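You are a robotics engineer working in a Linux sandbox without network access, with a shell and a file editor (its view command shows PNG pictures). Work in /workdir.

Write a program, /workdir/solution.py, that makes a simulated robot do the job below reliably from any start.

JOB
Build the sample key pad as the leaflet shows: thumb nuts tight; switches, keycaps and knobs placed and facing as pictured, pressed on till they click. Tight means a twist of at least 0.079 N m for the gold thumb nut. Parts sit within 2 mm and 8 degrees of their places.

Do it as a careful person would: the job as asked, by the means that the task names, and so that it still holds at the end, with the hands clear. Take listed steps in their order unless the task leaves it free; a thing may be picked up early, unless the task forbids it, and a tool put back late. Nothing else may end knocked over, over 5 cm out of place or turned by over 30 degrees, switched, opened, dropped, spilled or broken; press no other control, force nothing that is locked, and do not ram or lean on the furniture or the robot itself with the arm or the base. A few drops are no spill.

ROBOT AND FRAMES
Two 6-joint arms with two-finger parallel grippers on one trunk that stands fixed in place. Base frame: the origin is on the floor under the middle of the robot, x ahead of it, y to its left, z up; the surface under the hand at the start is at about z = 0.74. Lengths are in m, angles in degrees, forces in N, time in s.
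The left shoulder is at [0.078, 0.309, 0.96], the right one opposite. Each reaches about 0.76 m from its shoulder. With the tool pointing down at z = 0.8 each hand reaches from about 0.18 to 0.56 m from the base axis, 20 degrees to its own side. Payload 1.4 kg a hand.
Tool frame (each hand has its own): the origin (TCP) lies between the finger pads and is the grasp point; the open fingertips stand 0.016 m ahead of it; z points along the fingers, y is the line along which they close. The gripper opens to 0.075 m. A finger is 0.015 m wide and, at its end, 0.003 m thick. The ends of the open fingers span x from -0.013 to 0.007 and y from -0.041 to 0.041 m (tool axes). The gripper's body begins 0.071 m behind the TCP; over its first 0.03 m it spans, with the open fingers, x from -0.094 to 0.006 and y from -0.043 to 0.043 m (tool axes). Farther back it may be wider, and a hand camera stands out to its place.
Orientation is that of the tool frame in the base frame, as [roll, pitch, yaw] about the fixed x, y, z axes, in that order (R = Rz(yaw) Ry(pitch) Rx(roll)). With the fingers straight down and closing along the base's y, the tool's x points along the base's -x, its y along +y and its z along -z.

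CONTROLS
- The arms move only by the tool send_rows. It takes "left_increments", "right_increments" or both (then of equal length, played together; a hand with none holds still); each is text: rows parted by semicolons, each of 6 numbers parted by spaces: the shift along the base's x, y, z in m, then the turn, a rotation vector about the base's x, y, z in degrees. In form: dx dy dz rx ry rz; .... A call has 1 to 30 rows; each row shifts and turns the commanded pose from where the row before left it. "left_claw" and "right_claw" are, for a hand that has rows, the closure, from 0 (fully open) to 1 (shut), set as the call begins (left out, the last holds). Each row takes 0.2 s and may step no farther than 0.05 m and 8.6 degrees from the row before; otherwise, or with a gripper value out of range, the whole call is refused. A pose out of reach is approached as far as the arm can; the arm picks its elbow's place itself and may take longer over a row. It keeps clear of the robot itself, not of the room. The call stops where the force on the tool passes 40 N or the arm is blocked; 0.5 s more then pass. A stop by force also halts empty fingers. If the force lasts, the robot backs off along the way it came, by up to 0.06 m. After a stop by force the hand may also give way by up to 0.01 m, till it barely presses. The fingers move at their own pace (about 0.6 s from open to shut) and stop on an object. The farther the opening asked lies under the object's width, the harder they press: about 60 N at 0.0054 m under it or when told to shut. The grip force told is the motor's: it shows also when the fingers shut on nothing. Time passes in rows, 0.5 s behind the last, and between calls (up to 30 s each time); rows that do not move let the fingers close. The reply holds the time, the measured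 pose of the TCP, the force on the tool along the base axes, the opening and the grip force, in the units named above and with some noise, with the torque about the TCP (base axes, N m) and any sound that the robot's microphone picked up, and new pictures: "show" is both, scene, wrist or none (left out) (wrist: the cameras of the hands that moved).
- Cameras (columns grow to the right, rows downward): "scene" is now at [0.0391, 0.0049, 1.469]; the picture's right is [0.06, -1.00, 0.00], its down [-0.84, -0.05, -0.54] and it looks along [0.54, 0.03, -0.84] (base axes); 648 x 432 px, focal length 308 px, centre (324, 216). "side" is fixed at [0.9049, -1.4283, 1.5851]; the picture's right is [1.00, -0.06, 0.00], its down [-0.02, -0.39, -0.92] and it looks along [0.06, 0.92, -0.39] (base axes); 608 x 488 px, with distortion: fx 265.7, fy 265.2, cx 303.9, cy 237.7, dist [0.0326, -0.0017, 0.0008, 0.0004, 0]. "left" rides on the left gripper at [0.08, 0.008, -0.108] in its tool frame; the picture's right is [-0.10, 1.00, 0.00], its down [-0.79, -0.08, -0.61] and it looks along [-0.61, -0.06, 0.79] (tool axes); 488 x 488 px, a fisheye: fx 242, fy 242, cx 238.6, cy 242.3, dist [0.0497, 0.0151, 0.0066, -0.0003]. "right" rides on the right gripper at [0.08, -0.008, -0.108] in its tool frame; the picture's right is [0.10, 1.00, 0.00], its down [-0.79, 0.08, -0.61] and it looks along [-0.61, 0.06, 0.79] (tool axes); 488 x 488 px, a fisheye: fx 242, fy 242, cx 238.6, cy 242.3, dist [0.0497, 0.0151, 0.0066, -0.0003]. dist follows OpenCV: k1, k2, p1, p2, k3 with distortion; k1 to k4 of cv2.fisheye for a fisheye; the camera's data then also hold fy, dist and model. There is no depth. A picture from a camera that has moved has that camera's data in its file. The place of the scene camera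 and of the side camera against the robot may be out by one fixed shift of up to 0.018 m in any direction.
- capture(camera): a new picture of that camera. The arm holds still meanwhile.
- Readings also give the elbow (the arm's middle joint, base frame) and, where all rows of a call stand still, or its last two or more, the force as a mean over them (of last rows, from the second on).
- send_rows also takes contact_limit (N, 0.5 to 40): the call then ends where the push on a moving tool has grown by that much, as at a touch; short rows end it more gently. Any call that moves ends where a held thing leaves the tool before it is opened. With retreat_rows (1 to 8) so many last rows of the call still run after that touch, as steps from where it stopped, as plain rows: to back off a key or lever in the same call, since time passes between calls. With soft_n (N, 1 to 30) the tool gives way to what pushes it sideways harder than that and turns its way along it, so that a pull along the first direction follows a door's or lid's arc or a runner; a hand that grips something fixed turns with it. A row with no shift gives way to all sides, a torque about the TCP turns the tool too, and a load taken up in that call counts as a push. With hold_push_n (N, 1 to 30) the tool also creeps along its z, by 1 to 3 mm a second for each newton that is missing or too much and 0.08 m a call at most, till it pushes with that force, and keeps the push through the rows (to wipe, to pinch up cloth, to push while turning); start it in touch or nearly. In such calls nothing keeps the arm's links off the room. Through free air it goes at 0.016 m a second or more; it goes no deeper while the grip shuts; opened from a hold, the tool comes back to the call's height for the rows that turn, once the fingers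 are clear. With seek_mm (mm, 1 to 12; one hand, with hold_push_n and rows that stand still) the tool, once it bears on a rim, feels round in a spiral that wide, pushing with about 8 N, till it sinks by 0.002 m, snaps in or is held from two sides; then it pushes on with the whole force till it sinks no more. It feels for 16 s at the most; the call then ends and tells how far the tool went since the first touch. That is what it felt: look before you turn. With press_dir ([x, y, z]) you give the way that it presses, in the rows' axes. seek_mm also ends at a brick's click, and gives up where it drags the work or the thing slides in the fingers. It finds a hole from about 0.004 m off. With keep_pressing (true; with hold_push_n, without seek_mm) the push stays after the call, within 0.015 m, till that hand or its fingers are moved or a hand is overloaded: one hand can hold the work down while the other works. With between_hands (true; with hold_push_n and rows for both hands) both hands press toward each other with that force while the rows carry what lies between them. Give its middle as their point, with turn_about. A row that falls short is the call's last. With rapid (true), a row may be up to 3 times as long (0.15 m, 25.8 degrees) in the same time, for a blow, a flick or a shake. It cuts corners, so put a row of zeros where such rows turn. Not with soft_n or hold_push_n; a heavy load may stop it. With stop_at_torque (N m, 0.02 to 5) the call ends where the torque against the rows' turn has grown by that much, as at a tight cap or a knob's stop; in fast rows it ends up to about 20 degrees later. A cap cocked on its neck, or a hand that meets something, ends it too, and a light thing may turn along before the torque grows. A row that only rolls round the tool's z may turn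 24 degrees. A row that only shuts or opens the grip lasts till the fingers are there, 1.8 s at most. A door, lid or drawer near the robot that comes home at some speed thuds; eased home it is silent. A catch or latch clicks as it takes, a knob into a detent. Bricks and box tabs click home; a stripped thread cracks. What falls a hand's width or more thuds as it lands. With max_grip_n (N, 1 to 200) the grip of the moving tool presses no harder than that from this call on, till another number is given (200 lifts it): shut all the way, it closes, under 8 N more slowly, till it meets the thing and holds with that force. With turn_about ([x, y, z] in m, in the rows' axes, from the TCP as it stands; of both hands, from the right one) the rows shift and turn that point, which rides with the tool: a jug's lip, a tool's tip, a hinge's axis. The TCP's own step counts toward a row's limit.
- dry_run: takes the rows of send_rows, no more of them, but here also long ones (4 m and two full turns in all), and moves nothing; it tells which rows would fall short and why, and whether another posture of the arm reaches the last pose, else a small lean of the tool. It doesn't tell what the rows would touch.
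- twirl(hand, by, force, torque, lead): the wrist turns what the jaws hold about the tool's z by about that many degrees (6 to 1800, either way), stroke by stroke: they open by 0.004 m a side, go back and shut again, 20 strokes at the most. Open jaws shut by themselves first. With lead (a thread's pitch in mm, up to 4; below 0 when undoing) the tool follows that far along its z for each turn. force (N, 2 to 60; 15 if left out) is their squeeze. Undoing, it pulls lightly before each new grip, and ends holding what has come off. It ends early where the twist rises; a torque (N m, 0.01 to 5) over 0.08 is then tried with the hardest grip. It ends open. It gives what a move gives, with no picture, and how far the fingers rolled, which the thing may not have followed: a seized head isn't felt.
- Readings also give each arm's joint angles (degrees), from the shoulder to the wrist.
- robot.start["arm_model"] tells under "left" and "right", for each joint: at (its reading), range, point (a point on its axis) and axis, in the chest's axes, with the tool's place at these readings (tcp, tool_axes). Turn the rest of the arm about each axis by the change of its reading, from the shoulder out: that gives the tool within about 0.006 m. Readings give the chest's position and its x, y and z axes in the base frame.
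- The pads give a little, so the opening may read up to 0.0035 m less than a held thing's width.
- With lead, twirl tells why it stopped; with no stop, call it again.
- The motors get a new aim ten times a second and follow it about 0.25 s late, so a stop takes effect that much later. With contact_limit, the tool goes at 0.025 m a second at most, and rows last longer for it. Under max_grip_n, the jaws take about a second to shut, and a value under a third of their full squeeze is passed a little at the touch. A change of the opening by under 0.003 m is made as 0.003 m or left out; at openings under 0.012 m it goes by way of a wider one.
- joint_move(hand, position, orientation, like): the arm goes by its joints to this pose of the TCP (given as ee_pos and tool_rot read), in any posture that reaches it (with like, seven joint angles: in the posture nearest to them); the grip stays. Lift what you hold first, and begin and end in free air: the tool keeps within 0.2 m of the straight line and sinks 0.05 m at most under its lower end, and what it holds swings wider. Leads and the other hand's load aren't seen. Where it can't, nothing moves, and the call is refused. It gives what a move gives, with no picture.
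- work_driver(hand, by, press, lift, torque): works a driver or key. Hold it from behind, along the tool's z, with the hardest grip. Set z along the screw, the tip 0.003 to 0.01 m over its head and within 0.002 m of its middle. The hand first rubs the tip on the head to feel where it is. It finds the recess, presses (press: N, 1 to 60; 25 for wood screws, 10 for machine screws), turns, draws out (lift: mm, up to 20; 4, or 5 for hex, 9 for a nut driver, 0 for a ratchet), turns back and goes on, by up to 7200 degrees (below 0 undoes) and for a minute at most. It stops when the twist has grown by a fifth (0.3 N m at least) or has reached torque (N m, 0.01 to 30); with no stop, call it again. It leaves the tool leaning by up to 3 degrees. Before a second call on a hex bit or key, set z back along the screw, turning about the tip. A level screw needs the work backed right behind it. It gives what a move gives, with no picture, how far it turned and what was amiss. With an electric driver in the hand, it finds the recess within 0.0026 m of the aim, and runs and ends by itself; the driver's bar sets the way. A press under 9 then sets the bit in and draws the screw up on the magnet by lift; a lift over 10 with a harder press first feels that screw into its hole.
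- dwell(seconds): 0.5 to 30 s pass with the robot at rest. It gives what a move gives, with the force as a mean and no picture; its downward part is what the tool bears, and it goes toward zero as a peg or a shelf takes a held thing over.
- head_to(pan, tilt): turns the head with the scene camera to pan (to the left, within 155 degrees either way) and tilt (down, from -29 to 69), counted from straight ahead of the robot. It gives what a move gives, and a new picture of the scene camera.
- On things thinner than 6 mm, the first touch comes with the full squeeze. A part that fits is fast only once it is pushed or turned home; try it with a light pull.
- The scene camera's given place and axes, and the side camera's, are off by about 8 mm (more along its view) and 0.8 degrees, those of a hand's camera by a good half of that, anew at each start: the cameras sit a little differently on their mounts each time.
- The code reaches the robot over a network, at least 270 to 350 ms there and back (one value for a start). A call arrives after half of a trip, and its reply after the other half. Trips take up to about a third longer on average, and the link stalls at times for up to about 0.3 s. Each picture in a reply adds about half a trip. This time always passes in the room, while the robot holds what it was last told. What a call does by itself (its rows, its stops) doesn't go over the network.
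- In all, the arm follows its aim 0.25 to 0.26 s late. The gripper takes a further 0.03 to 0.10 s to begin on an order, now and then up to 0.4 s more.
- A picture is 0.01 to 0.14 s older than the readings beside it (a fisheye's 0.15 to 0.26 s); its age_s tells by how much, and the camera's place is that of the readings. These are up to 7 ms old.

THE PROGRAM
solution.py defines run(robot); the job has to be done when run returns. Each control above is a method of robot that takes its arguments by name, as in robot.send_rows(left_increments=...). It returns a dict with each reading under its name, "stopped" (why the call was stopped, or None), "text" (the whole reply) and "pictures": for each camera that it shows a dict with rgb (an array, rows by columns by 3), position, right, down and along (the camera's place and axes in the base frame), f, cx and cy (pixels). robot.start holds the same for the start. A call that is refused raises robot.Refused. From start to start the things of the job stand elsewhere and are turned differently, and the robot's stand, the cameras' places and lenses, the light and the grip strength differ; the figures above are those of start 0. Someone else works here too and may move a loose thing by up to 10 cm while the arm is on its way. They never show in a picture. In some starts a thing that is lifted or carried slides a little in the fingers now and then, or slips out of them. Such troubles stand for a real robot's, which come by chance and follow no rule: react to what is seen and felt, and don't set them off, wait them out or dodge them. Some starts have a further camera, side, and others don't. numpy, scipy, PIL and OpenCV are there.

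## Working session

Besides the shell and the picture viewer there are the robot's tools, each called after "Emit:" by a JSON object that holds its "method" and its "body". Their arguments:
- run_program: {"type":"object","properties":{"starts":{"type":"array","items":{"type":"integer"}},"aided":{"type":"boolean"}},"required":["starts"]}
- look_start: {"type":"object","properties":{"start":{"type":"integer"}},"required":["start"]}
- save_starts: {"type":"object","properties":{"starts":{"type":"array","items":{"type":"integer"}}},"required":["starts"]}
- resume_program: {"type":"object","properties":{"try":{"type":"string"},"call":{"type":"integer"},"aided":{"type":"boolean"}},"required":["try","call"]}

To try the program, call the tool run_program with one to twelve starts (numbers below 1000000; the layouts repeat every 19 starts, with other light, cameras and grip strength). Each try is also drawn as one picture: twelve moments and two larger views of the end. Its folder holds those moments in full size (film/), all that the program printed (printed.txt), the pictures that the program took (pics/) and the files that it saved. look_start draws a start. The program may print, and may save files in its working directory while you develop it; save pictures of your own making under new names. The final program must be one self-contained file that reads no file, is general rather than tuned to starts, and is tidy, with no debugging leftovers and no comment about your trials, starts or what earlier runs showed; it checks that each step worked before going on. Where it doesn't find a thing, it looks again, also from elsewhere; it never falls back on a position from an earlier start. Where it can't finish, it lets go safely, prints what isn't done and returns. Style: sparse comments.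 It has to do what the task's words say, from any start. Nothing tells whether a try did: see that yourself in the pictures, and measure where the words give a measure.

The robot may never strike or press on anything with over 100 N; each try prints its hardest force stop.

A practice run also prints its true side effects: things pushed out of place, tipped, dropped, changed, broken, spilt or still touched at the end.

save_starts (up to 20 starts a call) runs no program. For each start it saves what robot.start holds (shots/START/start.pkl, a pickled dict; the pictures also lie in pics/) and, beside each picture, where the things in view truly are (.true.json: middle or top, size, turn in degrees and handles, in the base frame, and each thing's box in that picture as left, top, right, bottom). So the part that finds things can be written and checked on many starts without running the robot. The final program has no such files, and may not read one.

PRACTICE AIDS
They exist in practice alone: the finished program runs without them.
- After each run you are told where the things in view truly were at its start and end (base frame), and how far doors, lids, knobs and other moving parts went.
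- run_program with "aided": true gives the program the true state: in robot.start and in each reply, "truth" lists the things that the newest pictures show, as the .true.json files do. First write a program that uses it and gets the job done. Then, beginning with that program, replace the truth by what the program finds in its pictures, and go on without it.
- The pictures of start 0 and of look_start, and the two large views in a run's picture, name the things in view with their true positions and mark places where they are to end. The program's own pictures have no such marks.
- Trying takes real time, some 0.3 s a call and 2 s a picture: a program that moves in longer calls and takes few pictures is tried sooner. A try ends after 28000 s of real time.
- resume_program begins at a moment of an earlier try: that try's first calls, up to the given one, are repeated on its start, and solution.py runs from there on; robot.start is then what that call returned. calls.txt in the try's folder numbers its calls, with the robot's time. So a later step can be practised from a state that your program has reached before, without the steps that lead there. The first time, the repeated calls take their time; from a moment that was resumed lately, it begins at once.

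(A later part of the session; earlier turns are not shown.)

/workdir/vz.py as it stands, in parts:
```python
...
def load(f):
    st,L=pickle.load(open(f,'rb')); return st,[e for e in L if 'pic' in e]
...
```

View /workdir/runs/062_start261/film.png

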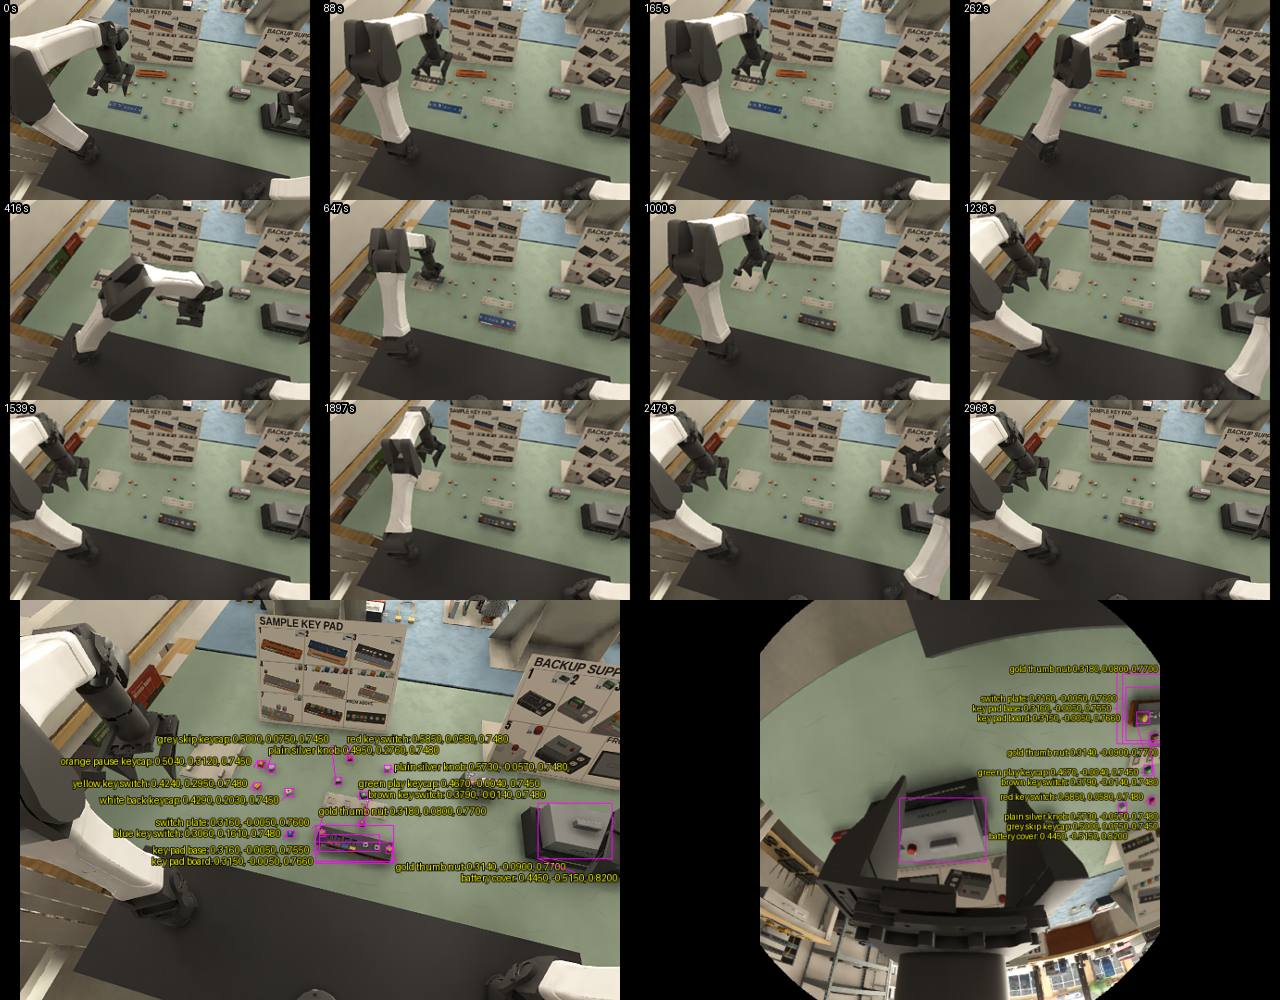

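```bash
cd /workdir; cat src/f_plan.py; cat ds.py; ls runs/062_start261/pics | grep right.png | head -30 | tr '\n' ' '; python3 - <<'E'
import cv2, numpy as np, glob
fs=['004_left','008_left','011_left','015_left']+[f.split('/')[-1][:-4] for f in sorted(glob.glob('runs/062_start261/pics/*_right.png'),key=lambda f:int(f.split('/')[-1].split('_')[0]))][5:9:2]
ims=[cv2.imread(f'runs/062_start261/pics/{n}.png') for n in fs]
for im,n in zip(ims,fs): cv2.putText(im,n,(5,20),0,.6,(0,0,255),2)
cv2.imwrite('v/a.png',np.vstack([np.hstack(ims[:3]),np.hstack(ims[3:])]))
E
```

```text
# ---------------------------------------------------------------- the bench from above

CELL = 2 * MM
BENCH = np.array([[.16, -.56], [.78, .7]])
GRID = np.stack(np.meshgrid(*(np.arange(a, b, CELL) for a, b in BENCH.T), indexing='ij'), -1)
LEAFLET = .65  # beyond this, what is white may be the upright leaflet
LENGTHS = dict(base=(190, 50, 9), board=(186, 44, 2), plate=(188, 46, 4))
# Against the bench: log brightness, log red over green, log blue over green.
TINTS = dict(red=(-1., .97, -.01), brown=(-.8, .44, -.19), blue=(-.6, -.27, .51), yellow=(-.16, .3, -.87),
             white=(0, .12, .04), green=(-.28, -.57, -.36), orange=(-.5, .63, -.5), grey=(-.26, .08, .1),
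             gold=(-.3, .25, -.48), silver=(-.05, .08, .09))
NEUTRAL = np.float32([.12, .06])


def disc(radius):
    n = 2 * int(round(radius / CELL)) + 1
    return cv2.getStructuringElement(cv2.MORPH_ELLIPSE, (n, n))


def cells(points):
    """The grid indices under points."""
    i = ((points[..., :2] - BENCH[0]) / CELL).round().astype(int).clip(0, np.array(GRID.shape[:2]) - 1)
    return i[..., 0], i[..., 1]


def grid_hull(points):
    return cv2.convexHull(np.c_[cells(points)[::-1]].astype(np.int32))


def footprint(points, margin):
    mask = cv2.fillConvexPoly(np.zeros(GRID.shape[:2], np.uint8), grid_hull(points), 1)
    return cv2.dilate(mask, disc(margin)) > 0


def tint(colour):
    r, g, b = np.moveaxis(np.log(np.maximum(colour, 1e-3)), -1, 0)
    return np.stack([g, r - g, b - g], -1)


def unlike(tints, colour):
    """The squared distance from a colour, in spreads. Glare pales a colour but keeps its hue."""
    mean = np.float32(TINTS[colour])
    d, strength = tints - mean, np.linalg.norm(mean[1:] - NEUTRAL)
    a, b = (mean[1:] - NEUTRAL) / strength
    return (d[..., 0] / .35) ** 2 + ((a * d[..., 1] + b * d[..., 2]) / (.2 * strength + .03)) ** 2 + \
        ((b * d[..., 1] - a * d[..., 2]) / (.09 * strength + .03)) ** 2


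def is_bare(tints):
    return (np.abs(tints[..., 0]) < .6) & (np.hypot(tints[..., 1], tints[..., 2]) < .06)


def is_black(tints):
    return tints[..., 0] < -.65


def covered(view, solids, margin=4):
    """The pixels that these solids cover."""
    mask = np.zeros(view.rgb.shape[:2], np.uint8)
    for _, _, V in solids:
        V = V[::1 + len(V) // 20]
        a, b = np.triu_indices(len(V), 1)
        P = (V[a] + np.linspace(0, 1, 9)[:, None, None] * (V[b] - V[a])).reshape(-1, 3)
        P = P[unit(P)[:, 2] > .3]
        if len(P):
            cv2.fillConvexPoly(mask, cv2.convexHull(view.project(P).round().astype(np.int32)), 1)
    return cv2.dilate(mask, np.ones((2 * margin + 1,) * 2, np.uint8))


class Plan:
    """A picture laid flat on the bench, its colours counted in units of the bench's own."""

    def __init__(self, view, height=5 * MM, masked=()):
        self.view, self.eye, self.level = view, view.eye, TABLE + height
        self.mask = covered(view, view.hand) | covered(view, masked, 2)
        uv, self.seen = self.pixels(self.level)
        rgb = view.sample(smoothed(view), uv)
        self.bench = np.median(rgb[self.seen], 0) if self.seen.any() else np.float32([130] * 3)
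        self.colour = rgb / self.bench
        self.tints = tint(self.colour)

    def pixels(self, level):
        X = carry(inv(self.eye), np.dstack([GRID, np.full(GRID.shape[:2], level)])).astype(np.float32)
        uv = self.view.project(X)
        steep = np.linalg.norm(X, axis=2) < 2.1 * (self.eye[2, 3] - level)
        return uv, steep & self.view.inside(uv) & (self.view.sample(self.mask, uv, cv2.INTER_NEAREST) == 0)

    def patches(self, *kinds):
        """The cells of each patch that has the colours of these long parts."""
        r, g, b = self.colour.transpose(2, 0, 1)
        masks = dict(base=(r > 1.6 * g) & (r > 2.2 * b) & (r > .6), board=(b > 1.2 * g) & (b > 1.22 * r),
                     plate=(g < .62) & (r < 1.5 * b) & (b < 1.5 * r) & (b > .9 * g))
        mask = np.any([masks[kind] for kind in kinds], 0) & self.seen
        mask = cv2.morphologyEx(mask.astype(np.uint8), cv2.MORPH_CLOSE, disc(8 * MM))
        mask = cv2.morphologyEx(mask, cv2.MORPH_OPEN, disc(12 * MM))
        count, labels = cv2.connectedComponents(mask | cv2.dilate(mask, disc(16 * MM)) & ~self.seen)
        return [GRID[(labels == k) & (mask > 0)].astype(np.float32) for k in range(1, count)]

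    def long_parts(self, *kinds):
        """Rough poses in the camera's frame of the patches that also have the size of the first."""
        length, width, top = np.array(LENGTHS[kinds[0]]) * MM
        for patch in self.patches(*kinds):
            centre, size, angle = cv2.minAreaRect(patch)
            scale = length / (max(size) + CELL)
            if .8 < scale < 1.2 and .7 < min(size) * scale / width < 1.4:
                middle = self.eye[:3, 3] + scale * (np.r_[centre, self.level] - self.eye[:3, 3])
                for half in (0, 180):
                    yield inv(self.eye) @ pose(middle - top * UP, rz(angle + half + 90 * (size[1] > size[0])))

    def blobs(self, colour, anywhere, black=False):
        """The strength and the place of each small spot of this colour; unless anywhere, only near bare bench."""
        mask = ((unlike(self.tints, colour) < 8) & self.seen).astype(np.float32)
        if black:
            mask = np.maximum(mask, cv2.dilate(mask, disc(.014)) * is_black(self.tints) * self.seen)
        score = cv2.GaussianBlur(mask, (0, 0), 2.5) - cv2.GaussianBlur(mask, (0, 0), 8)
        peaks = (score > .3) & (score == cv2.dilate(score, np.ones((13, 13), np.uint8)))
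        bare = cv2.blur((is_bare(self.tints) & self.seen).astype(np.float32), (35, 35))
        peaks &= bare >= np.where(GRID[..., 0] > LEAFLET + .05, .4, 0 if anywhere else .1)
        return zip(score[peaks], GRID[peaks])

    def carve(self, tops, parts):
        """Lower the map of heights wherever the picture shows, through the air, the bench or what is low on it."""
        t = tint(smoothed(self.view) / self.bench)
        bare, low = (cv2.erode(cv2.medianBlur(mask.astype(np.uint8), 5), np.ones((3, 3), np.uint8)) for mask in (
            is_bare(t), is_bare(t) | (unlike(t, 'white') < 16) | covered(self.view, parts, 2)))
        for height in (0, .006, .012, .018, .032, .055):
            uv, seen = self.pixels(TABLE + height)
            free = self.view.sample(bare, uv, cv2.INTER_NEAREST) > 0
            if height > .015:
                ahead = (GRID[..., 0] - self.eye[0, 3]) * height / (self.eye[2, 3] - TABLE - height)
                free |= (self.view.sample(low, uv, cv2.INTER_NEAREST) > 0) & (GRID[..., 0] + ahead < LEAFLET)
            tops[free & seen] = np.minimum(tops[free & seen], height)


@lru_cache(4)
def bench_colour(view):
    return Plan(view).bench
"""Survey dataset: DS(layout) -> .views (final calibration), .parts (true poses in my world)."""
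from dv import *
import lib, glob, lay
class _U(pickle.Unpickler):
    def persistent_load(s,k): return None if k=='robot' else SHAPES[k[6:]] if k.startswith('shape:') else getattr(lib,k[6:],None) or type(k[6:],(),{})
KIND={'gold thumb nut':'nut','plain silver knob':'knob'}
def short(n): return KIND.get(n) or n.split()[0]
def kind(n): return KIND.get(n) or ('switch' if 'switch' in n else 'cap')
class DS:
    def __init__(s,k):
        s.run=sorted(glob.glob('runs/0[23]*_start%d/ck_survey.pkl'%(k+19)))[-1].split('/')[1]; s.R=Run(s.run); s.k=k
        s.n0,s.B=_U(open(f'runs/{s.run}/ck_survey.pkl','rb')).load()
        for a in s.B.arms: s.R.arms[a.side].cal=a.cal.copy(); s.R.arms[a.side].grip=a.grip.copy()
        T={}
        for r in [s.R.start]+[l[3] for l in s.R.log]:
            for t in r.get('truth') or []:
                if not any(t['name']==n and (np.linalg.norm(np.array(t['centre'])-c)<.003 or t['name'] not in KIND) for n,c in T): T[t['name'],tuple(t['centre'])]=t
        s.truth=list(T.values())
        b=[t for t in s.truth if t['name']=='key pad base'][0]
        s.W=upright(s.B.base.mark.T)@inv(pose([*b['centre'][:2],TABLE],rz(b['yaw'])))
        s.parts=[(short(t['name']),kind(t['name']),s.W@pose([*t['centre'][:2],t['foot_top_z'][0] if t['tilt']<3 else TABLE],rz(t['yaw'])),t['tilt']) for t in s.truth if t['size'][0]<.025 and t['centre'][1]>-.5 and 'batt' not in t['name'] and 'red thumb' not in t['name']]
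        s.ns=[e['n'] for e in s.R.views]; s.survey=[n for n in s.ns if n<=s.n0]; s.close=[n for n in s.ns if n>s.n0]
    def view(s,n):
        return s.R.view(n,False)
def crop(v,P,size=40,mm=36):
    X=carry(inv(v.eye),P); uv=v.project(X); r=mm*MM/2/np.linalg.norm(X)*242; s=size/2/r
    M=np.array([[s,0,size/2-s*uv[0]],[0,s,size/2-s*uv[1]]])
    return np.ascontiguousarray(cv2.warpAffine((255*(v.rgb[:,:,::-1]*v.gain/255).clip(0,1)**.8).astype(np.uint8),M,(size,size),flags=cv2.INTER_CUBIC)[::-1,::-1])
000_right.png 1014_right.png 1015_right.png 1017_right.png 1018_right.png 1020_right.png 1021_right.png 1023_right.png 1024_right.png 1026_right.png 1027_right.png 1029_right.png 1030_right.png 1032_right.png 1033_right.png 1036_right.png 1037_right.png 1039_right.png 1040_right.png 1063_right.png 1064_right.png 1066_right.png 1067_right.png 1069_right.png 1070_right.png 1072_right.png 1073_right.png 1075_right.png 1076_right.png 1078_right.png 
```

View /workdir/v/a.png

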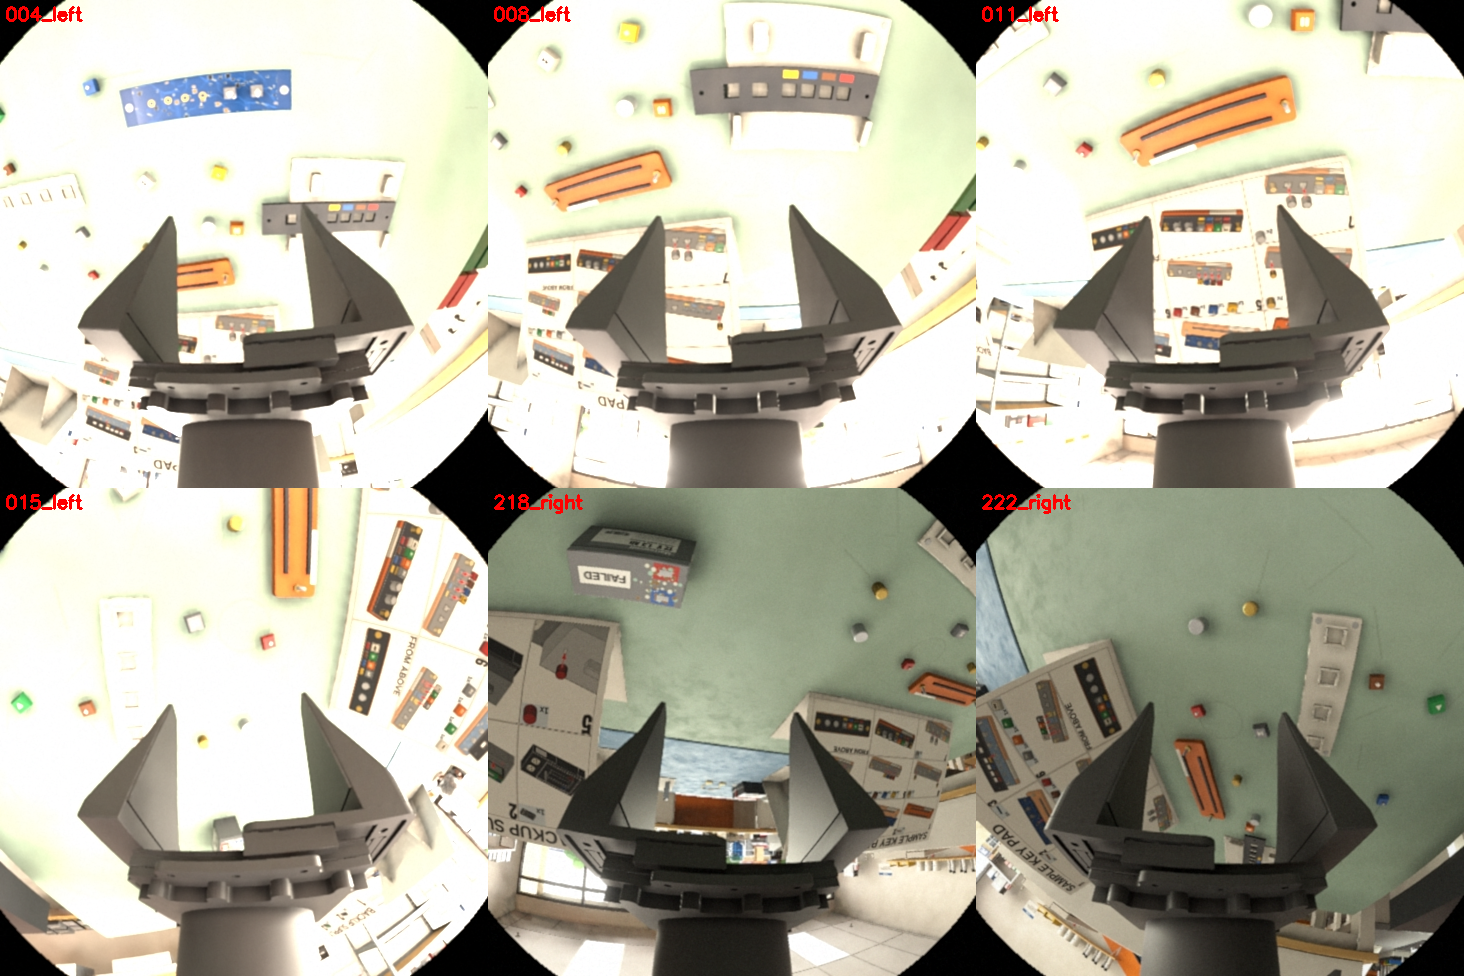

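```bash
cd /workdir; ls shots | tr '\n' ' '; ls shots/3; python3 - <<'E'
import cv2, numpy as np, glob, pickle
def stat(rgb):
    c=rgb[20:200,120:370].reshape(-1,3)
    return '%s clip%.2f'%(np.median(c,0).astype(int),(c.max(1)>=250).mean())
for d in sorted(glob.glob('runs/062*')):
    out=[]
    for side in ('left','right'):
        fs=sorted(glob.glob(f'{d}/pics/*_{side}.png'),key=lambda f:int(f.split('/')[-1].split('_')[0]))
        out.append(stat(cv2.imread(fs[0])[:,:,::-1])+' / '+stat(cv2.imread(fs[2])[:,:,::-1]))
    print(d[5:],*out,sep=' | ')
for d in sorted(glob.glob('shots/*/start.pkl'),key=lambda f:int(f.split('/')[1])):
    s=pickle.load(open(d,'rb'))
    print(d,*[stat(s['pictures'][k]['rgb']) for k in ('left','right')])
E
sed -n 1,140p src/f_things.py | sed -n 22,136p
```

```text
0 1 10 11 12 13 14 15 16 17 18 2 3 4 5 6 7 8 9 pics
start.pkl
062_start252 | [108 117  99] clip0.00 / [103 111  92] clip0.00 | [154 171 150] clip0.00 / [151 167 146] clip0.00
062_start253 | [100 102  84] clip0.00 / [108 113  93] clip0.00 | [115 129 110] clip0.00 / [130 146 125] clip0.00
062_start254 | [113 134 117] clip0.00 / [117 138 121] clip0.00 | [132 155 138] clip0.00 / [141 167 149] clip0.00
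062_start255 | [122 140 116] clip0.00 / [112 128 105] clip0.00 | [ 97 110  92] clip0.00 / [104 117  99] clip0.00
062_start256 | [103 125 117] clip0.00 / [108 131 123] clip0.00 | [120 144 132] clip0.00 / [142 168 157] clip0.00
062_start257 | [129 150 131] clip0.00 / [125 144 126] clip0.00 | [125 145 127] clip0.00 / [122 140 123] clip0.00
062_start258 | [108 123 107] clip0.00 / [120 142 125] clip0.00 | [115 132 113] clip0.00 / [145 163 142] clip0.00
062_start259 | [124 140 120] clip0.00 / [114 130 112] clip0.00 | [144 157 132] clip0.00 / [124 136 115] clip0.00
062_start260 | [106 123 107] clip0.00 / [112 131 114] clip0.00 | [ 96 107  92] clip0.00 / [114 128 110] clip0.00
062_start261 | [242 253 209] clip0.59 / [255 255 250] clip0.84 | [107 116  95] clip0.00 / [131 143 117] clip0.00
062_start262 | [123 153 139] clip0.00 / [108 134 122] clip0.00 | [127 143 124] clip0.00 / [118 132 115] clip0.00
062_start263 | [110 127 108] clip0.00 / [106 123 105] clip0.00 | [102 111  93] clip0.00 / [103 114  95] clip0.00
shots/0/start.pkl [ 96 112  94] clip0.00 [149 165 139] clip0.00
shots/1/start.pkl [123 139 116] clip0.00 [141 162 139] clip0.00
shots/2/start.pkl [125 141 124] clip0.00 [129 145 126] clip0.00
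shots/3/start.pkl [82 92 76] clip0.00 [113 131 113] clip0.00
shots/4/start.pkl [ 96 116 106] clip0.00 [107 127 116] clip0.00
shots/5/start.pkl [125 147 134] clip0.00 [154 176 159] clip0.00
shots/6/start.pkl [113 123 104] clip0.00 [122 139 123] clip0.00
shots/7/start.pkl [104 124 109] clip0.00 [126 136 118] clip0.00
shots/8/start.pkl [120 134 115] clip0.00 [117 128 108] clip0.00
shots/9/start.pkl [ 95 108  91] clip0.00 [127 139 119] clip0.00
shots/10/start.pkl [119 140 125] clip0.00 [117 136 120] clip0.00
shots/11/start.pkl [112 124 103] clip0.00 [109 127 106] clip0.00
shots/12/start.pkl [106 120 104] clip0.00 [149 172 150] clip0.00
shots/13/start.pkl [143 165 140] clip0.00 [138 146 119] clip0.00
shots/14/start.pkl [105 120 103] clip0.00 [110 127 110] clip0.00
shots/15/start.pkl [ 99 114  94] clip0.00 [101 111  89] clip0.00
shots/16/start.pkl [129 148 126] clip0.00 [137 156 136] clip0.00
shots/17/start.pkl [146 163 134] clip0.00 [150 171 143] clip0.00
shots/18/start.pkl [ 92 102  85] clip0.00 [117 133 110] clip0.00

def upright(T, z=TABLE):
    return pose([T[0, 3], T[1, 3], z], rz(yaw_of(T)))


def colours(view, T, points):
    """The picture's colours at points of a thing (mm), and whether the hand leaves each in sight."""
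    X = carry(T, np.asarray(points, float) * MM)
    uv = view.project(X)
    shown = view.inside(uv) & ~hidden(view.hand, X, MM)
    return view.sample(smoothed(view), uv[:, None])[:, 0], shown


def patch(view, middle):
    """A grid of points across the line of sight about this one, their tints, and whether each is in sight."""
    across = unit(np.cross(middle, [0, 1, 0]))
    X = middle + PATCH @ [across, np.cross(unit(middle), across)]
    c, shown = colours(view, np.eye(4), X / MM)
    return X, tint(c / bench_colour(view)), shown


def label_side(view, T):
    """Above zero if the base's white label shows where this pose has it, below if it shows opposite."""
    spots = np.array([[x, -22, DECK] for x in range(-72, -25, 4)])
    (a, seen_a), (b, seen_b) = (colours(view, T, spots * [s, s, 1]) for s in (1, -1))
    white = [np.median(c[s, 2] / c[s, 0]) > .6 if s.sum() > 2 else None for c, s in ((a, seen_a), (b, seen_b))]
    return sum(sign * (2 * w - 1) for sign, w in zip((1, -1), white) if w is not None)


def symbol(colour):
    image = np.zeros((89, 89), np.float32)
    for outline in SYMBOLS[colour]:
        cv2.fillConvexPoly(image, (outline * 8 + 44).round().astype(np.int32), -1 if colour == 'white' else 1)
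    return cv2.GaussianBlur(image, (0, 0), 5)[::4, ::4].ravel()


class Thing:
    """A part. T is where it lies (None if unknown or in a hand), on a floor; seat is its place on the base, once fitted."""

    def __init__(self, kind, colour=None):
        self.kind, self.colour, self.name = kind, colour, (colour + ' ' if colour else '') + kind
        self.shape, self.spec, self.long = SHAPES[kind], KINDS[kind], kind in LENGTHS
        self.corners, self.middle = self.shape.corners(), self.spec.middle * MM * UP
        self.outline = self.shape.points[::7 if self.long else 12]
        self.opening = (self.spec.width + (16 if self.spec.width > 20 else 12)) * MM
        self.symmetry = 180 if colour == 'orange' else dict(switch=90, nut=1, knob=1).get(kind, 360)
        self.T = self.mark = self.seat = None
        self.floor, self.missed, self.decoys = TABLE, [], []

    @property
    def place(self):
        return carry(self.T, self.middle)

    @property
    def foot(self):
        return np.r_[self.place[:2], self.floor]

    @property
    def tipped(self):
        return not self.long and tilt_of(self.T) > LEANING

    def rests(self, T):
        self.T = T
        if self.kind in ('board', 'plate') or self.tipped or self.floor > TABLE:
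            self.mark = Landmark(T, LOOSE)
        else:
            self.mark = Landmark(upright(T), FLAT if self.long else STANDING)

    def misses(self, P):
        """How often the hand has had trouble with it in this pose."""
        return sum(close(P, M, 8, 10) for M in self.missed)

    def rest(self, tilt):
        """The tilt at which it comes to lie if let go at this one."""
        return min(self.spec.rests, key=lambda rest: abs(rest - tilt))

    def lying(self, point, R):
        """The pose with this turn in which it lies at the point."""
        return pose(point - [*(R @ self.middle)[:2], (self.corners @ R[2]).min()], R)

    def aligned(self, T, like):
        """Of the poses in which it looks the same as at T, the one nearest to like."""
        return T @ pose(R=rz(-round(yaw_of(inv(like) @ T) / self.symmetry) * self.symmetry))

    def seen(self, view, fit, floor=None):
        """Its pose by a fit. A picture hardly tells how far off a small part is, but that lies on its floor."""
        if self.T is not None and self.T[:3, 2] @ (view.eye @ fit.T)[:3, 2] > .9:
            fit.T = self.aligned(fit.T, inv(view.eye) @ self.T)
        T = view.eye @ fit.T
        ray = unit(carry(T, self.middle) - view.eye[:3, 3])
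        low = (floor or self.floor) - carry(T, self.corners)[:, 2].min()
        return T if self.long else pose(ray * low * ray[2] / (ray[2] ** 2 + .06)) @ T

    def regions(self, view, T):
        """The tints that show on its body, on a switch's foot and stem, and round about it."""
        X, tints, shown = patch(view, carry(T, self.middle))
        solids = moved(self.shape.solids, T)
        core, exact, grown, wide = (depths(solids, X, grow * MM) for grow in (-.7, 0, 1, 3.5))
        body = int(self.kind == 'switch')
        masks = [core[k] < np.delete(grown, k, 0).min(0, initial=9) for k in (body, 0)]
        masks += [exact.argmin(0) > 1, (grown.min(0) > 9) & (wide.min(0) < 9)]
        own = masks[0] | masks[1]
        return [tints[mask & shown] for mask in masks] if shown[own].sum() > .5 * own.sum() else None

    def centred(self, view, point):
        """The place on the floor under the middle of what shows near the point in its colour, or black."""
        eye = view.eye
        for _ in range(2):
            X, tints, shown = patch(view, carry(inv(eye), point + self.middle))
            own = (unlike(tints, self.colour) < 10) | is_black(tints) & (self.kind == 'switch')
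            own &= shown & (np.hypot(*PATCH.T) < .014)
            if own.any():
                ray = eye[:3, :3] @ X[own].mean(0)
                point = eye[:3, 3] + ray * (point[2] + self.middle[2] - eye[2, 3]) / ray[2] - self.middle
        return point
```

View /workdir/runs/062_start254/film.png

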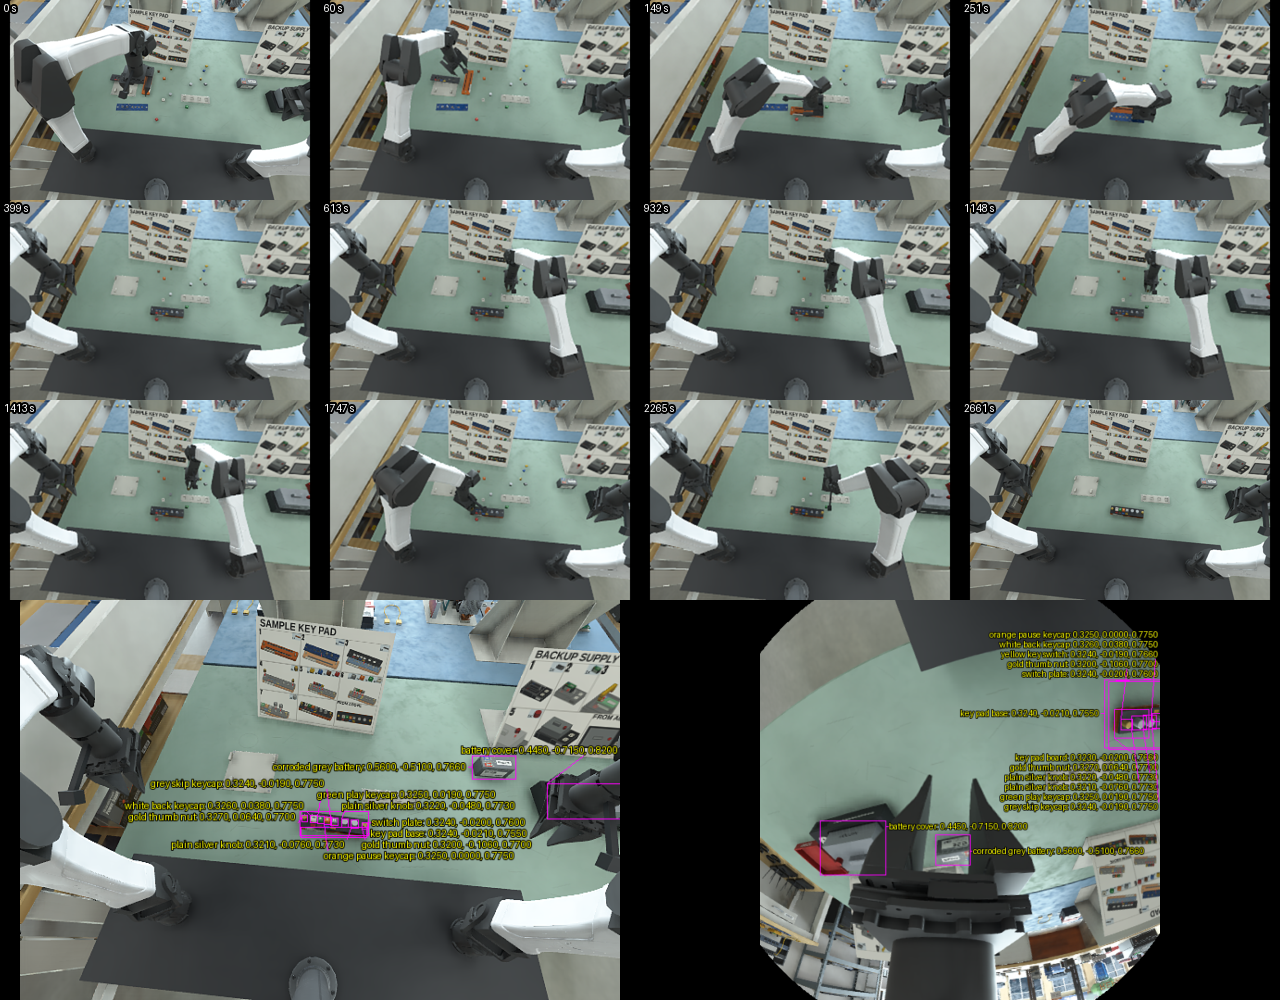

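```bash
cd /workdir; python3 - <<'E'
import cv2, numpy as np, glob
key=lambda f:int(f.split('/')[-1].split('_')[0])
fs=sorted(glob.glob('runs/062_start261/pics/*_left.png'),key=key)
print([(key(f),int(np.median(cv2.imread(f)[20:200,120:370,1])),int(np.median(cv2.imread(f)[440:480,200:290,1]))) for f in fs[::14]])
fs=sorted(glob.glob('runs/062_start254/pics/*_right.png'),key=key)
print(len(fs),[key(f) for f in fs[20:110]])
ims=[]
for f in fs[40:64]:
    im=cv2.imread(f)[110:310,140:340]; im=cv2.resize(im,(240,240)); cv2.putText(im,str(key(f)),(5,20),0,.6,(0,0,255),2); ims.append(im)
cv2.imwrite('v/a.png',np.vstack([np.hstack(ims[k:k+6]) for k in range(0,24,6)]))
E
sed -n 1,122p src/h_hands.py
```

```text
[(0, 253, 77), (26, 254, 99), (53, 254, 96), (78, 255, 69), (104, 255, 79), (128, 255, 79), (151, 252, 73), (174, 255, 78), (197, 255, 75), (286, 235, 99), (334, 251, 91), (377, 172, 93), (510, 255, 83), (559, 254, 74), (626, 255, 80), (675, 255, 74), (696, 255, 76), (779, 255, 78), (800, 255, 73), (853, 255, 74), (901, 255, 73), (952, 254, 110), (1001, 255, 75), (1053, 255, 103), (1101, 255, 77), (1168, 255, 71), (1216, 255, 67), (1267, 255, 90), (1315, 254, 78)]
427 [126, 128, 129, 132, 133, 230, 231, 232, 233, 235, 237, 240, 243, 248, 250, 251, 253, 256, 259, 264, 266, 268, 271, 273, 279, 281, 283, 285, 287, 290, 292, 298, 300, 302, 305, 307, 312, 314, 317, 319, 322, 324, 329, 331, 333, 336, 339, 344, 346, 348, 351, 353, 358, 361, 363, 366, 368, 373, 375, 377, 380, 382, 388, 390, 392, 395, 397, 402, 404, 406, 410, 412, 417, 419, 421, 423, 425, 427, 430, 432, 438, 440, 442, 445, 447, 452, 454, 456, 459, 461]


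# ---------------------------------------------------------------- picking up and putting down

ANCHORS = np.array([[.36, .24], [.36, -.24], [.41, 0], [.45, .15], [.45, -.15], [.3, .38], [.3, -.38]])
FEEL = .007  # how far from its believed height the fingertips feel for the floor
SIGHT = np.linspace([2, 0, 9], [80, 0, -108], 20)[2:17] * MM  # from a part in the fingers to the camera
SPOTS = GRID[40:200:4, 40:-100:4].reshape(-1, 2)


def room_map(blocked):
    """The distance of each cell from the nearest blocked one."""
    return cv2.distanceTransform((~blocked).astype(np.uint8), cv2.DIST_L2, 3) * CELL


def fingertip(T, width):
    """The height of the lowest corner of the open fingers."""
    return carry(T, list(product((-.0053, .0065), (-width / 2, width / 2), [TIP[2]])))[:, 2].min()


def rights(arm, G):
    """True if a tipped part in this grip can be stood up without the hand meeting the bench, else None."""
    return carry(G, BODY)[:, 2].min() > 0 or None


class Handler(Bench):
    """Gets things into a hand, by way of a free spot on the bench where one grip will not do."""

    def __init__(self, robot):
        super().__init__(robot)
        self.reserved = np.zeros(GRID.shape[:2], bool)

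    def clash_meter(self, thing):
        """A function that tells how badly the hand, opened for the thing, runs into others or looks past them."""
        tops, points = self.heights(thing), hand_points(thing.opening)
        maps = [(TABLE + cv2.dilate(tops, disc(margin)), weight) for margin, weight in ((.002, 6), (.006, 1))]

        def clash(P):
            X, line = carry(P, points), carry(P, SIGHT)
            hiding = 0 if thing.long else np.clip(12 * (TABLE + 1.2 * tops[cells(line)] - line[:, 2]).max() / MM, 0, 150)
            return hiding + sum(weight * max(0, (level[cells(X)] - X[:, 2]).max() / MM) for level, weight in maps)
        return clash

    def holds(self, thing, T, clash, goal_for=None):
        """(cost, arm, grip) for each way to grip the thing at T, or only those that suit a goal."""
        for (cost, G), arm in product(thing.grips(T), self.ready):
            P = T @ G
            if goal_for and goal_for(arm, G) is None:
                continue
            q = arm.reaches(P)
            if q is not None and arm.reaches(lifted(P, .028), 2) is not None:
                cost += clash(P) + .5 * max(0, 25 - arm.slack(q)) + 1.5 * max(0, 50 - np.degrees(q[2]))
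                if cost < 250:
                    yield cost + 60 * thing.misses(P), arm, G

    def landings(self, thing, tilt):
        """Free places on the bench for the thing with this tilt, turned every way."""
        room = room_map((self.heights(thing) > 0) | self.reserved)
        for yaw in range(0, 360, 15 if thing.long else 30):
            T = thing.lying(TABLE * UP, rz(yaw) @ ry(tilt))
            free = room[cells(SPOTS[:, None] + carry(T, thing.outline)[:, :2])].min(1)
            merits = np.minimum(free, .03) - .12 * np.linalg.norm(SPOTS - ANCHORS[:, None], axis=2)
            for k in set(np.where(free > .008, merits, -9).argmax(1)):
                if free[k] > .008:
                    yield (.03 - min(free[k], .03)) / MM, pose([*SPOTS[k], 0]) @ T

    def staging(self, thing, holds, clash, goal_for=None):
        """(arm, grip, place) to put the thing where a grip suits the goal, or at least to stand it up further."""
        now = holds[0][1].tool() @ holds[0][1].hold if thing.T is None else thing.T
        tilt = tilt_of(now) if not thing.long and tilt_of(now) > LEANING else 0
        stages = list(product([r for r in thing.spec.rests if r < max(tilt - 40, 1)], (0, 12, 22) if tilt else [0]))
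        best = np.inf, None, None, None
        for rest, lean in stages + ([(thing.rest(tilt), 0)] if tilt > 60 else []):
            toll, later = lean + rest / 3 + 100 * (rest > max(tilt - 40, 1)), {}
            then = None if rest > 120 else rights if rest else None if tilt else goal_for
            landings = list(self.landings(thing, rest + lean)) if toll < best[0] else []
            for (cost, arm, G), (k, (tight, T)) in product(holds[:40], enumerate(landings)):
                P = T @ (G if arm.held else thing.squared(G))
                cost += toll + tight + 60 * apart(T[:3, 3], now[:3, 3])
                if cost + later.get(k, 0) > best[0] - 3 or not arm.may_reach(P):
                    continue
                cost += clash(P) + 60 * thing.misses(P)
                if cost > best[0] - 3 or arm.reaches(P, 8) is None or arm.reaches(lifted(P, .025)) is None:
                    continue
                if then and k not in later:
                    there = thing.lying(carry(T, thing.middle) * [1, 1, 0] + TABLE * UP, T[:3, :3] @ ry(-lean))
                    later[k] = min((h[0] for h in islice(self.holds(thing, there, clash, then), 4)), default=np.inf)
                best = min(best, (cost + later.get(k, 0), arm, G, T), key=lambda b: b[0])
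        return best

    def plan(self, thing, goal_for):
        """(arm, grip, place on the way or None) for the thing's next move."""
        clash = self.clash_meter(thing)
        turns = [thing.T @ pose(R=rz(a)) for a in range(0, 360, thing.spec.period)]
        if thing.tipped and tilt_of(thing.T) > 165:  # on its head, it can be rolled over any of its sides
            thing.rests(min(turns[::1 + len(turns) // 12],
                            key=lambda T: min((h[0] for h in self.holds(thing, T, clash)), default=np.inf)))
        elif thing.tipped:
            thing.rests(min(turns, key=lambda T: T[2, 0]))
        holds = sorted(self.holds(thing, thing.T, clash), key=lambda h: h[0])
        direct = next((h for h in holds if goal_for and not thing.tipped and goal_for(*h[1:]) is not None), (np.inf,))
        if holds and direct[0] > holds[0][0] + 40:
            staged = self.staging(thing, holds, clash, goal_for)
            if staged[0] + 30 < direct[0]:
                return staged[1:]
        if direct[0] == np.inf:
            thing.T, thing.missed = None, []
            raise Stuck('no hand can get at the ' + thing.name)
        return direct[1], direct[2], None

    def fetch(self, thing, goal_for=None):
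        """Get the thing into a hand so that goal_for(arm, grip) has a goal for it. Without that, only move it aside."""
        for _ in range(12):
            if thing.T is None:
                self.search(thing)
            arm, G, landing = self.plan(thing, goal_for)
            goal = goal_for(arm, G) if landing is None else None
            if self.pick(arm, thing, G):
                if landing is None:
                    return arm, goal
                self.put(arm, landing)
                if goal_for is None:
```

Emit:
{"method": "save_starts", "body": {"starts": [261,1000,1001,1002,1003,1004,1005,1006,1007,1008,1009,1010,1011,1012,1013,1014,1015,1016,1017,1018]}}

```text
shots/261: start.pkl, pics/000_scene.true.json, pics/000_right.true.json, pics/000_left.true.json, pics/000_side.true.json
shots/1000: start.pkl, pics/000_scene.true.json, pics/000_right.true.json, pics/000_left.true.json, pics/000_side.true.json
shots/1001: start.pkl, pics/000_scene.true.json, pics/000_right.true.json, pics/000_left.true.json, pics/000_side.true.json
shots/1002: start.pkl, pics/000_scene.true.json, pics/000_right.true.json, pics/000_left.true.json, pics/000_side.true.json
shots/1003: start.pkl, pics/000_scene.true.json, pics/000_right.true.json, pics/000_left.true.json, pics/000_side.true.json
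shots/1004: start.pkl, pics/000_scene.true.json, pics/000_right.true.json, pics/000_left.true.json, pics/000_side.true.json
shots/1005: start.pkl, pics/000_scene.true.json, pics/000_right.true.json, pics/000_left.true.json, pics/000_side.true.json
shots/1006: start.pkl, pics/000_scene.true.json, pics/000_right.true.json, pics/000_left.true.json, pics/000_side.true.json
shots/1007: start.pkl, pics/000_scene.true.json, pics/000_right.true.json, pics/000_left.true.json, pics/000_side.true.json
shots/1008: start.pkl, pics/000_scene.true.json, pics/000_right.true.json, pics/000_left.true.json, pics/000_side.true.json
shots/1009: start.pkl, pics/000_scene.true.json, pics/000_right.true.json, pics/000_left.true.json, pics/000_side.true.json
shots/1010: start.pkl, pics/000_scene.true.json, pics/000_right.true.json, pics/000_left.true.json, pics/000_side.true.json
shots/1011: start.pkl, pics/000_scene.true.json, pics/000_right.true.json, pics/000_left.true.json, pics/000_side.true.json
shots/1012: start.pkl, pics/000_scene.true.json, pics/000_right.true.json, pics/000_left.true.json, pics/000_side.true.json
shots/1013: start.pkl, pics/000_scene.true.json, pics/000_right.true.json, pics/000_left.true.json, pics/000_side.true.json
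shots/1014: start.pkl, pics/000_scene.true.json, pics/000_right.true.json, pics/000_left.true.json, pics/000_side.true.json
shots/1015: start.pkl, pics/000_scene.true.json, pics/000_right.true.json, pics/000_left.true.json, pics/000_side.true.json
shots/1016: start.pkl, pics/000_scene.true.json, pics/000_right.true.json, pics/000_left.true.json, pics/000_side.true.json
shots/1017: start.pkl, pics/000_scene.true.json, pics/000_right.true.json, pics/000_left.true.json, pics/000_side.true.json
shots/1018: start.pkl, pics/000_scene.true.json, pics/000_right.true.json, pics/000_left.true.json, pics/000_side.true.json
```

View /workdir/v/a.png

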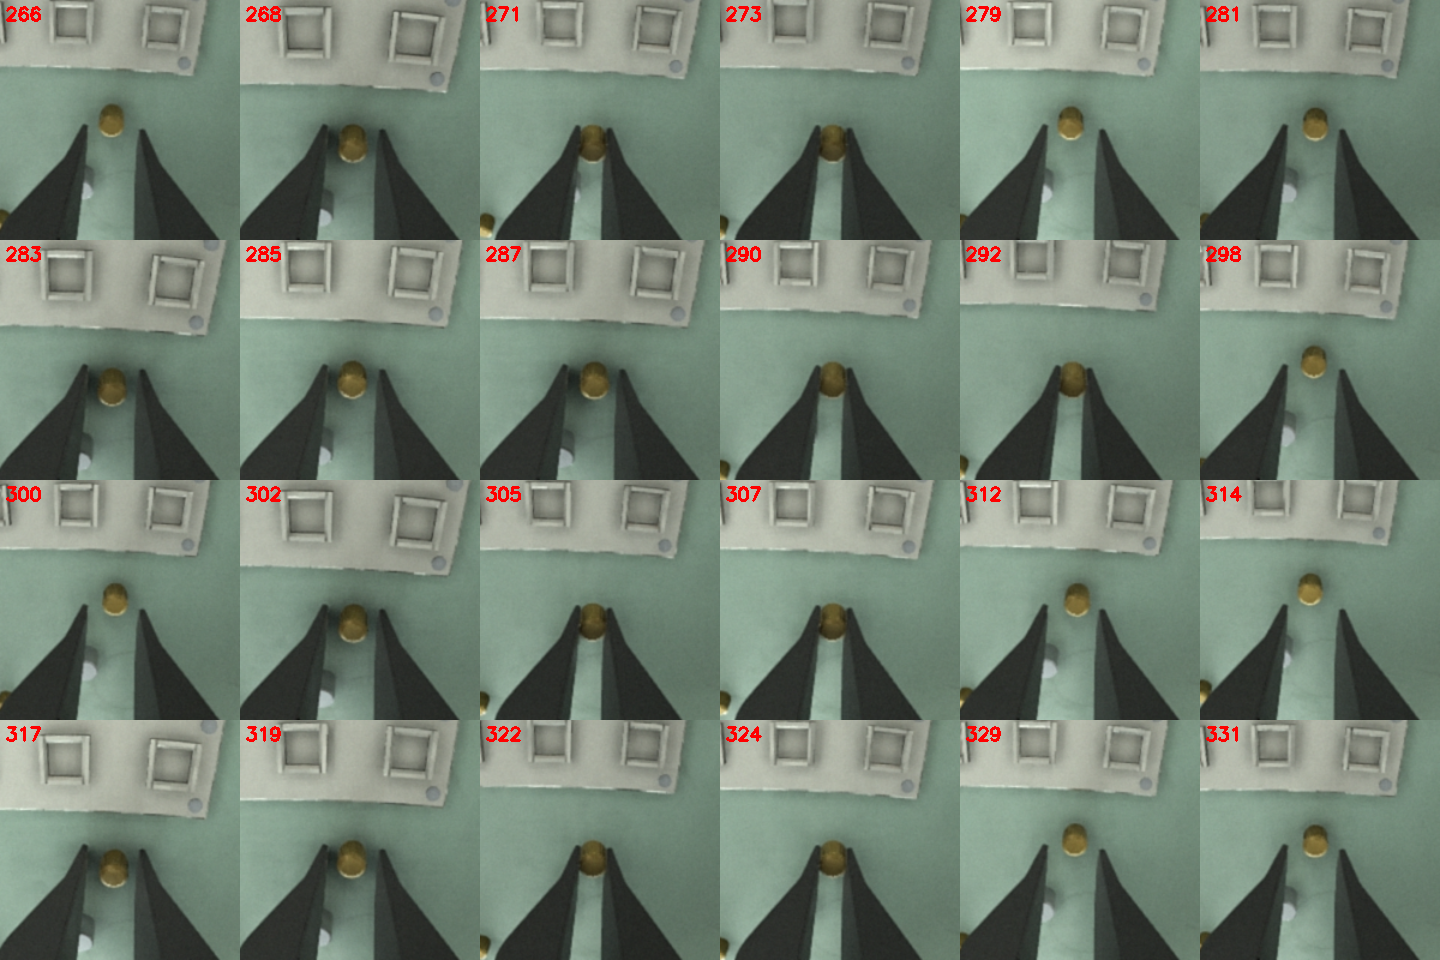

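```bash
cd /workdir; cat > ex.py <<'E'
import numpy as np, glob, pickle, sys
for d in sorted(glob.glob('shots/*/start.pkl'),key=lambda f:int(f.split('/')[1])):
    n=int(d.split('/')[1])
    if n<int(sys.argv[1]): continue
    s=pickle.load(open(d,'rb'))
    print(n,*[int(np.median(s['pictures'][k]['rgb'][20:200,120:370,1])) for k in ('left','right')],end=' | ')
E
python3 ex.py 200; du -sh shots/1000; df -h . | tail -1
```

```text
261 253 116 | 1000 133 169 | 1001 137 163 | 1002 154 157 | 1003 133 134 | 1004 147 140 | 1005 135 125 | 1006 127 145 | 1007 151 138 | 1008 115 140 | 1009 118 132 | 1010 175 163 | 1011 142 151 | 1012 118 171 | 1013 126 143 | 1014 143 141 | 1015 132 155 | 1016 159 210 | 1017 151 130 | 1018 115 150 | 4.6M	shots/1000
/dev/vda        252G  5.3G   76G   7% /
```

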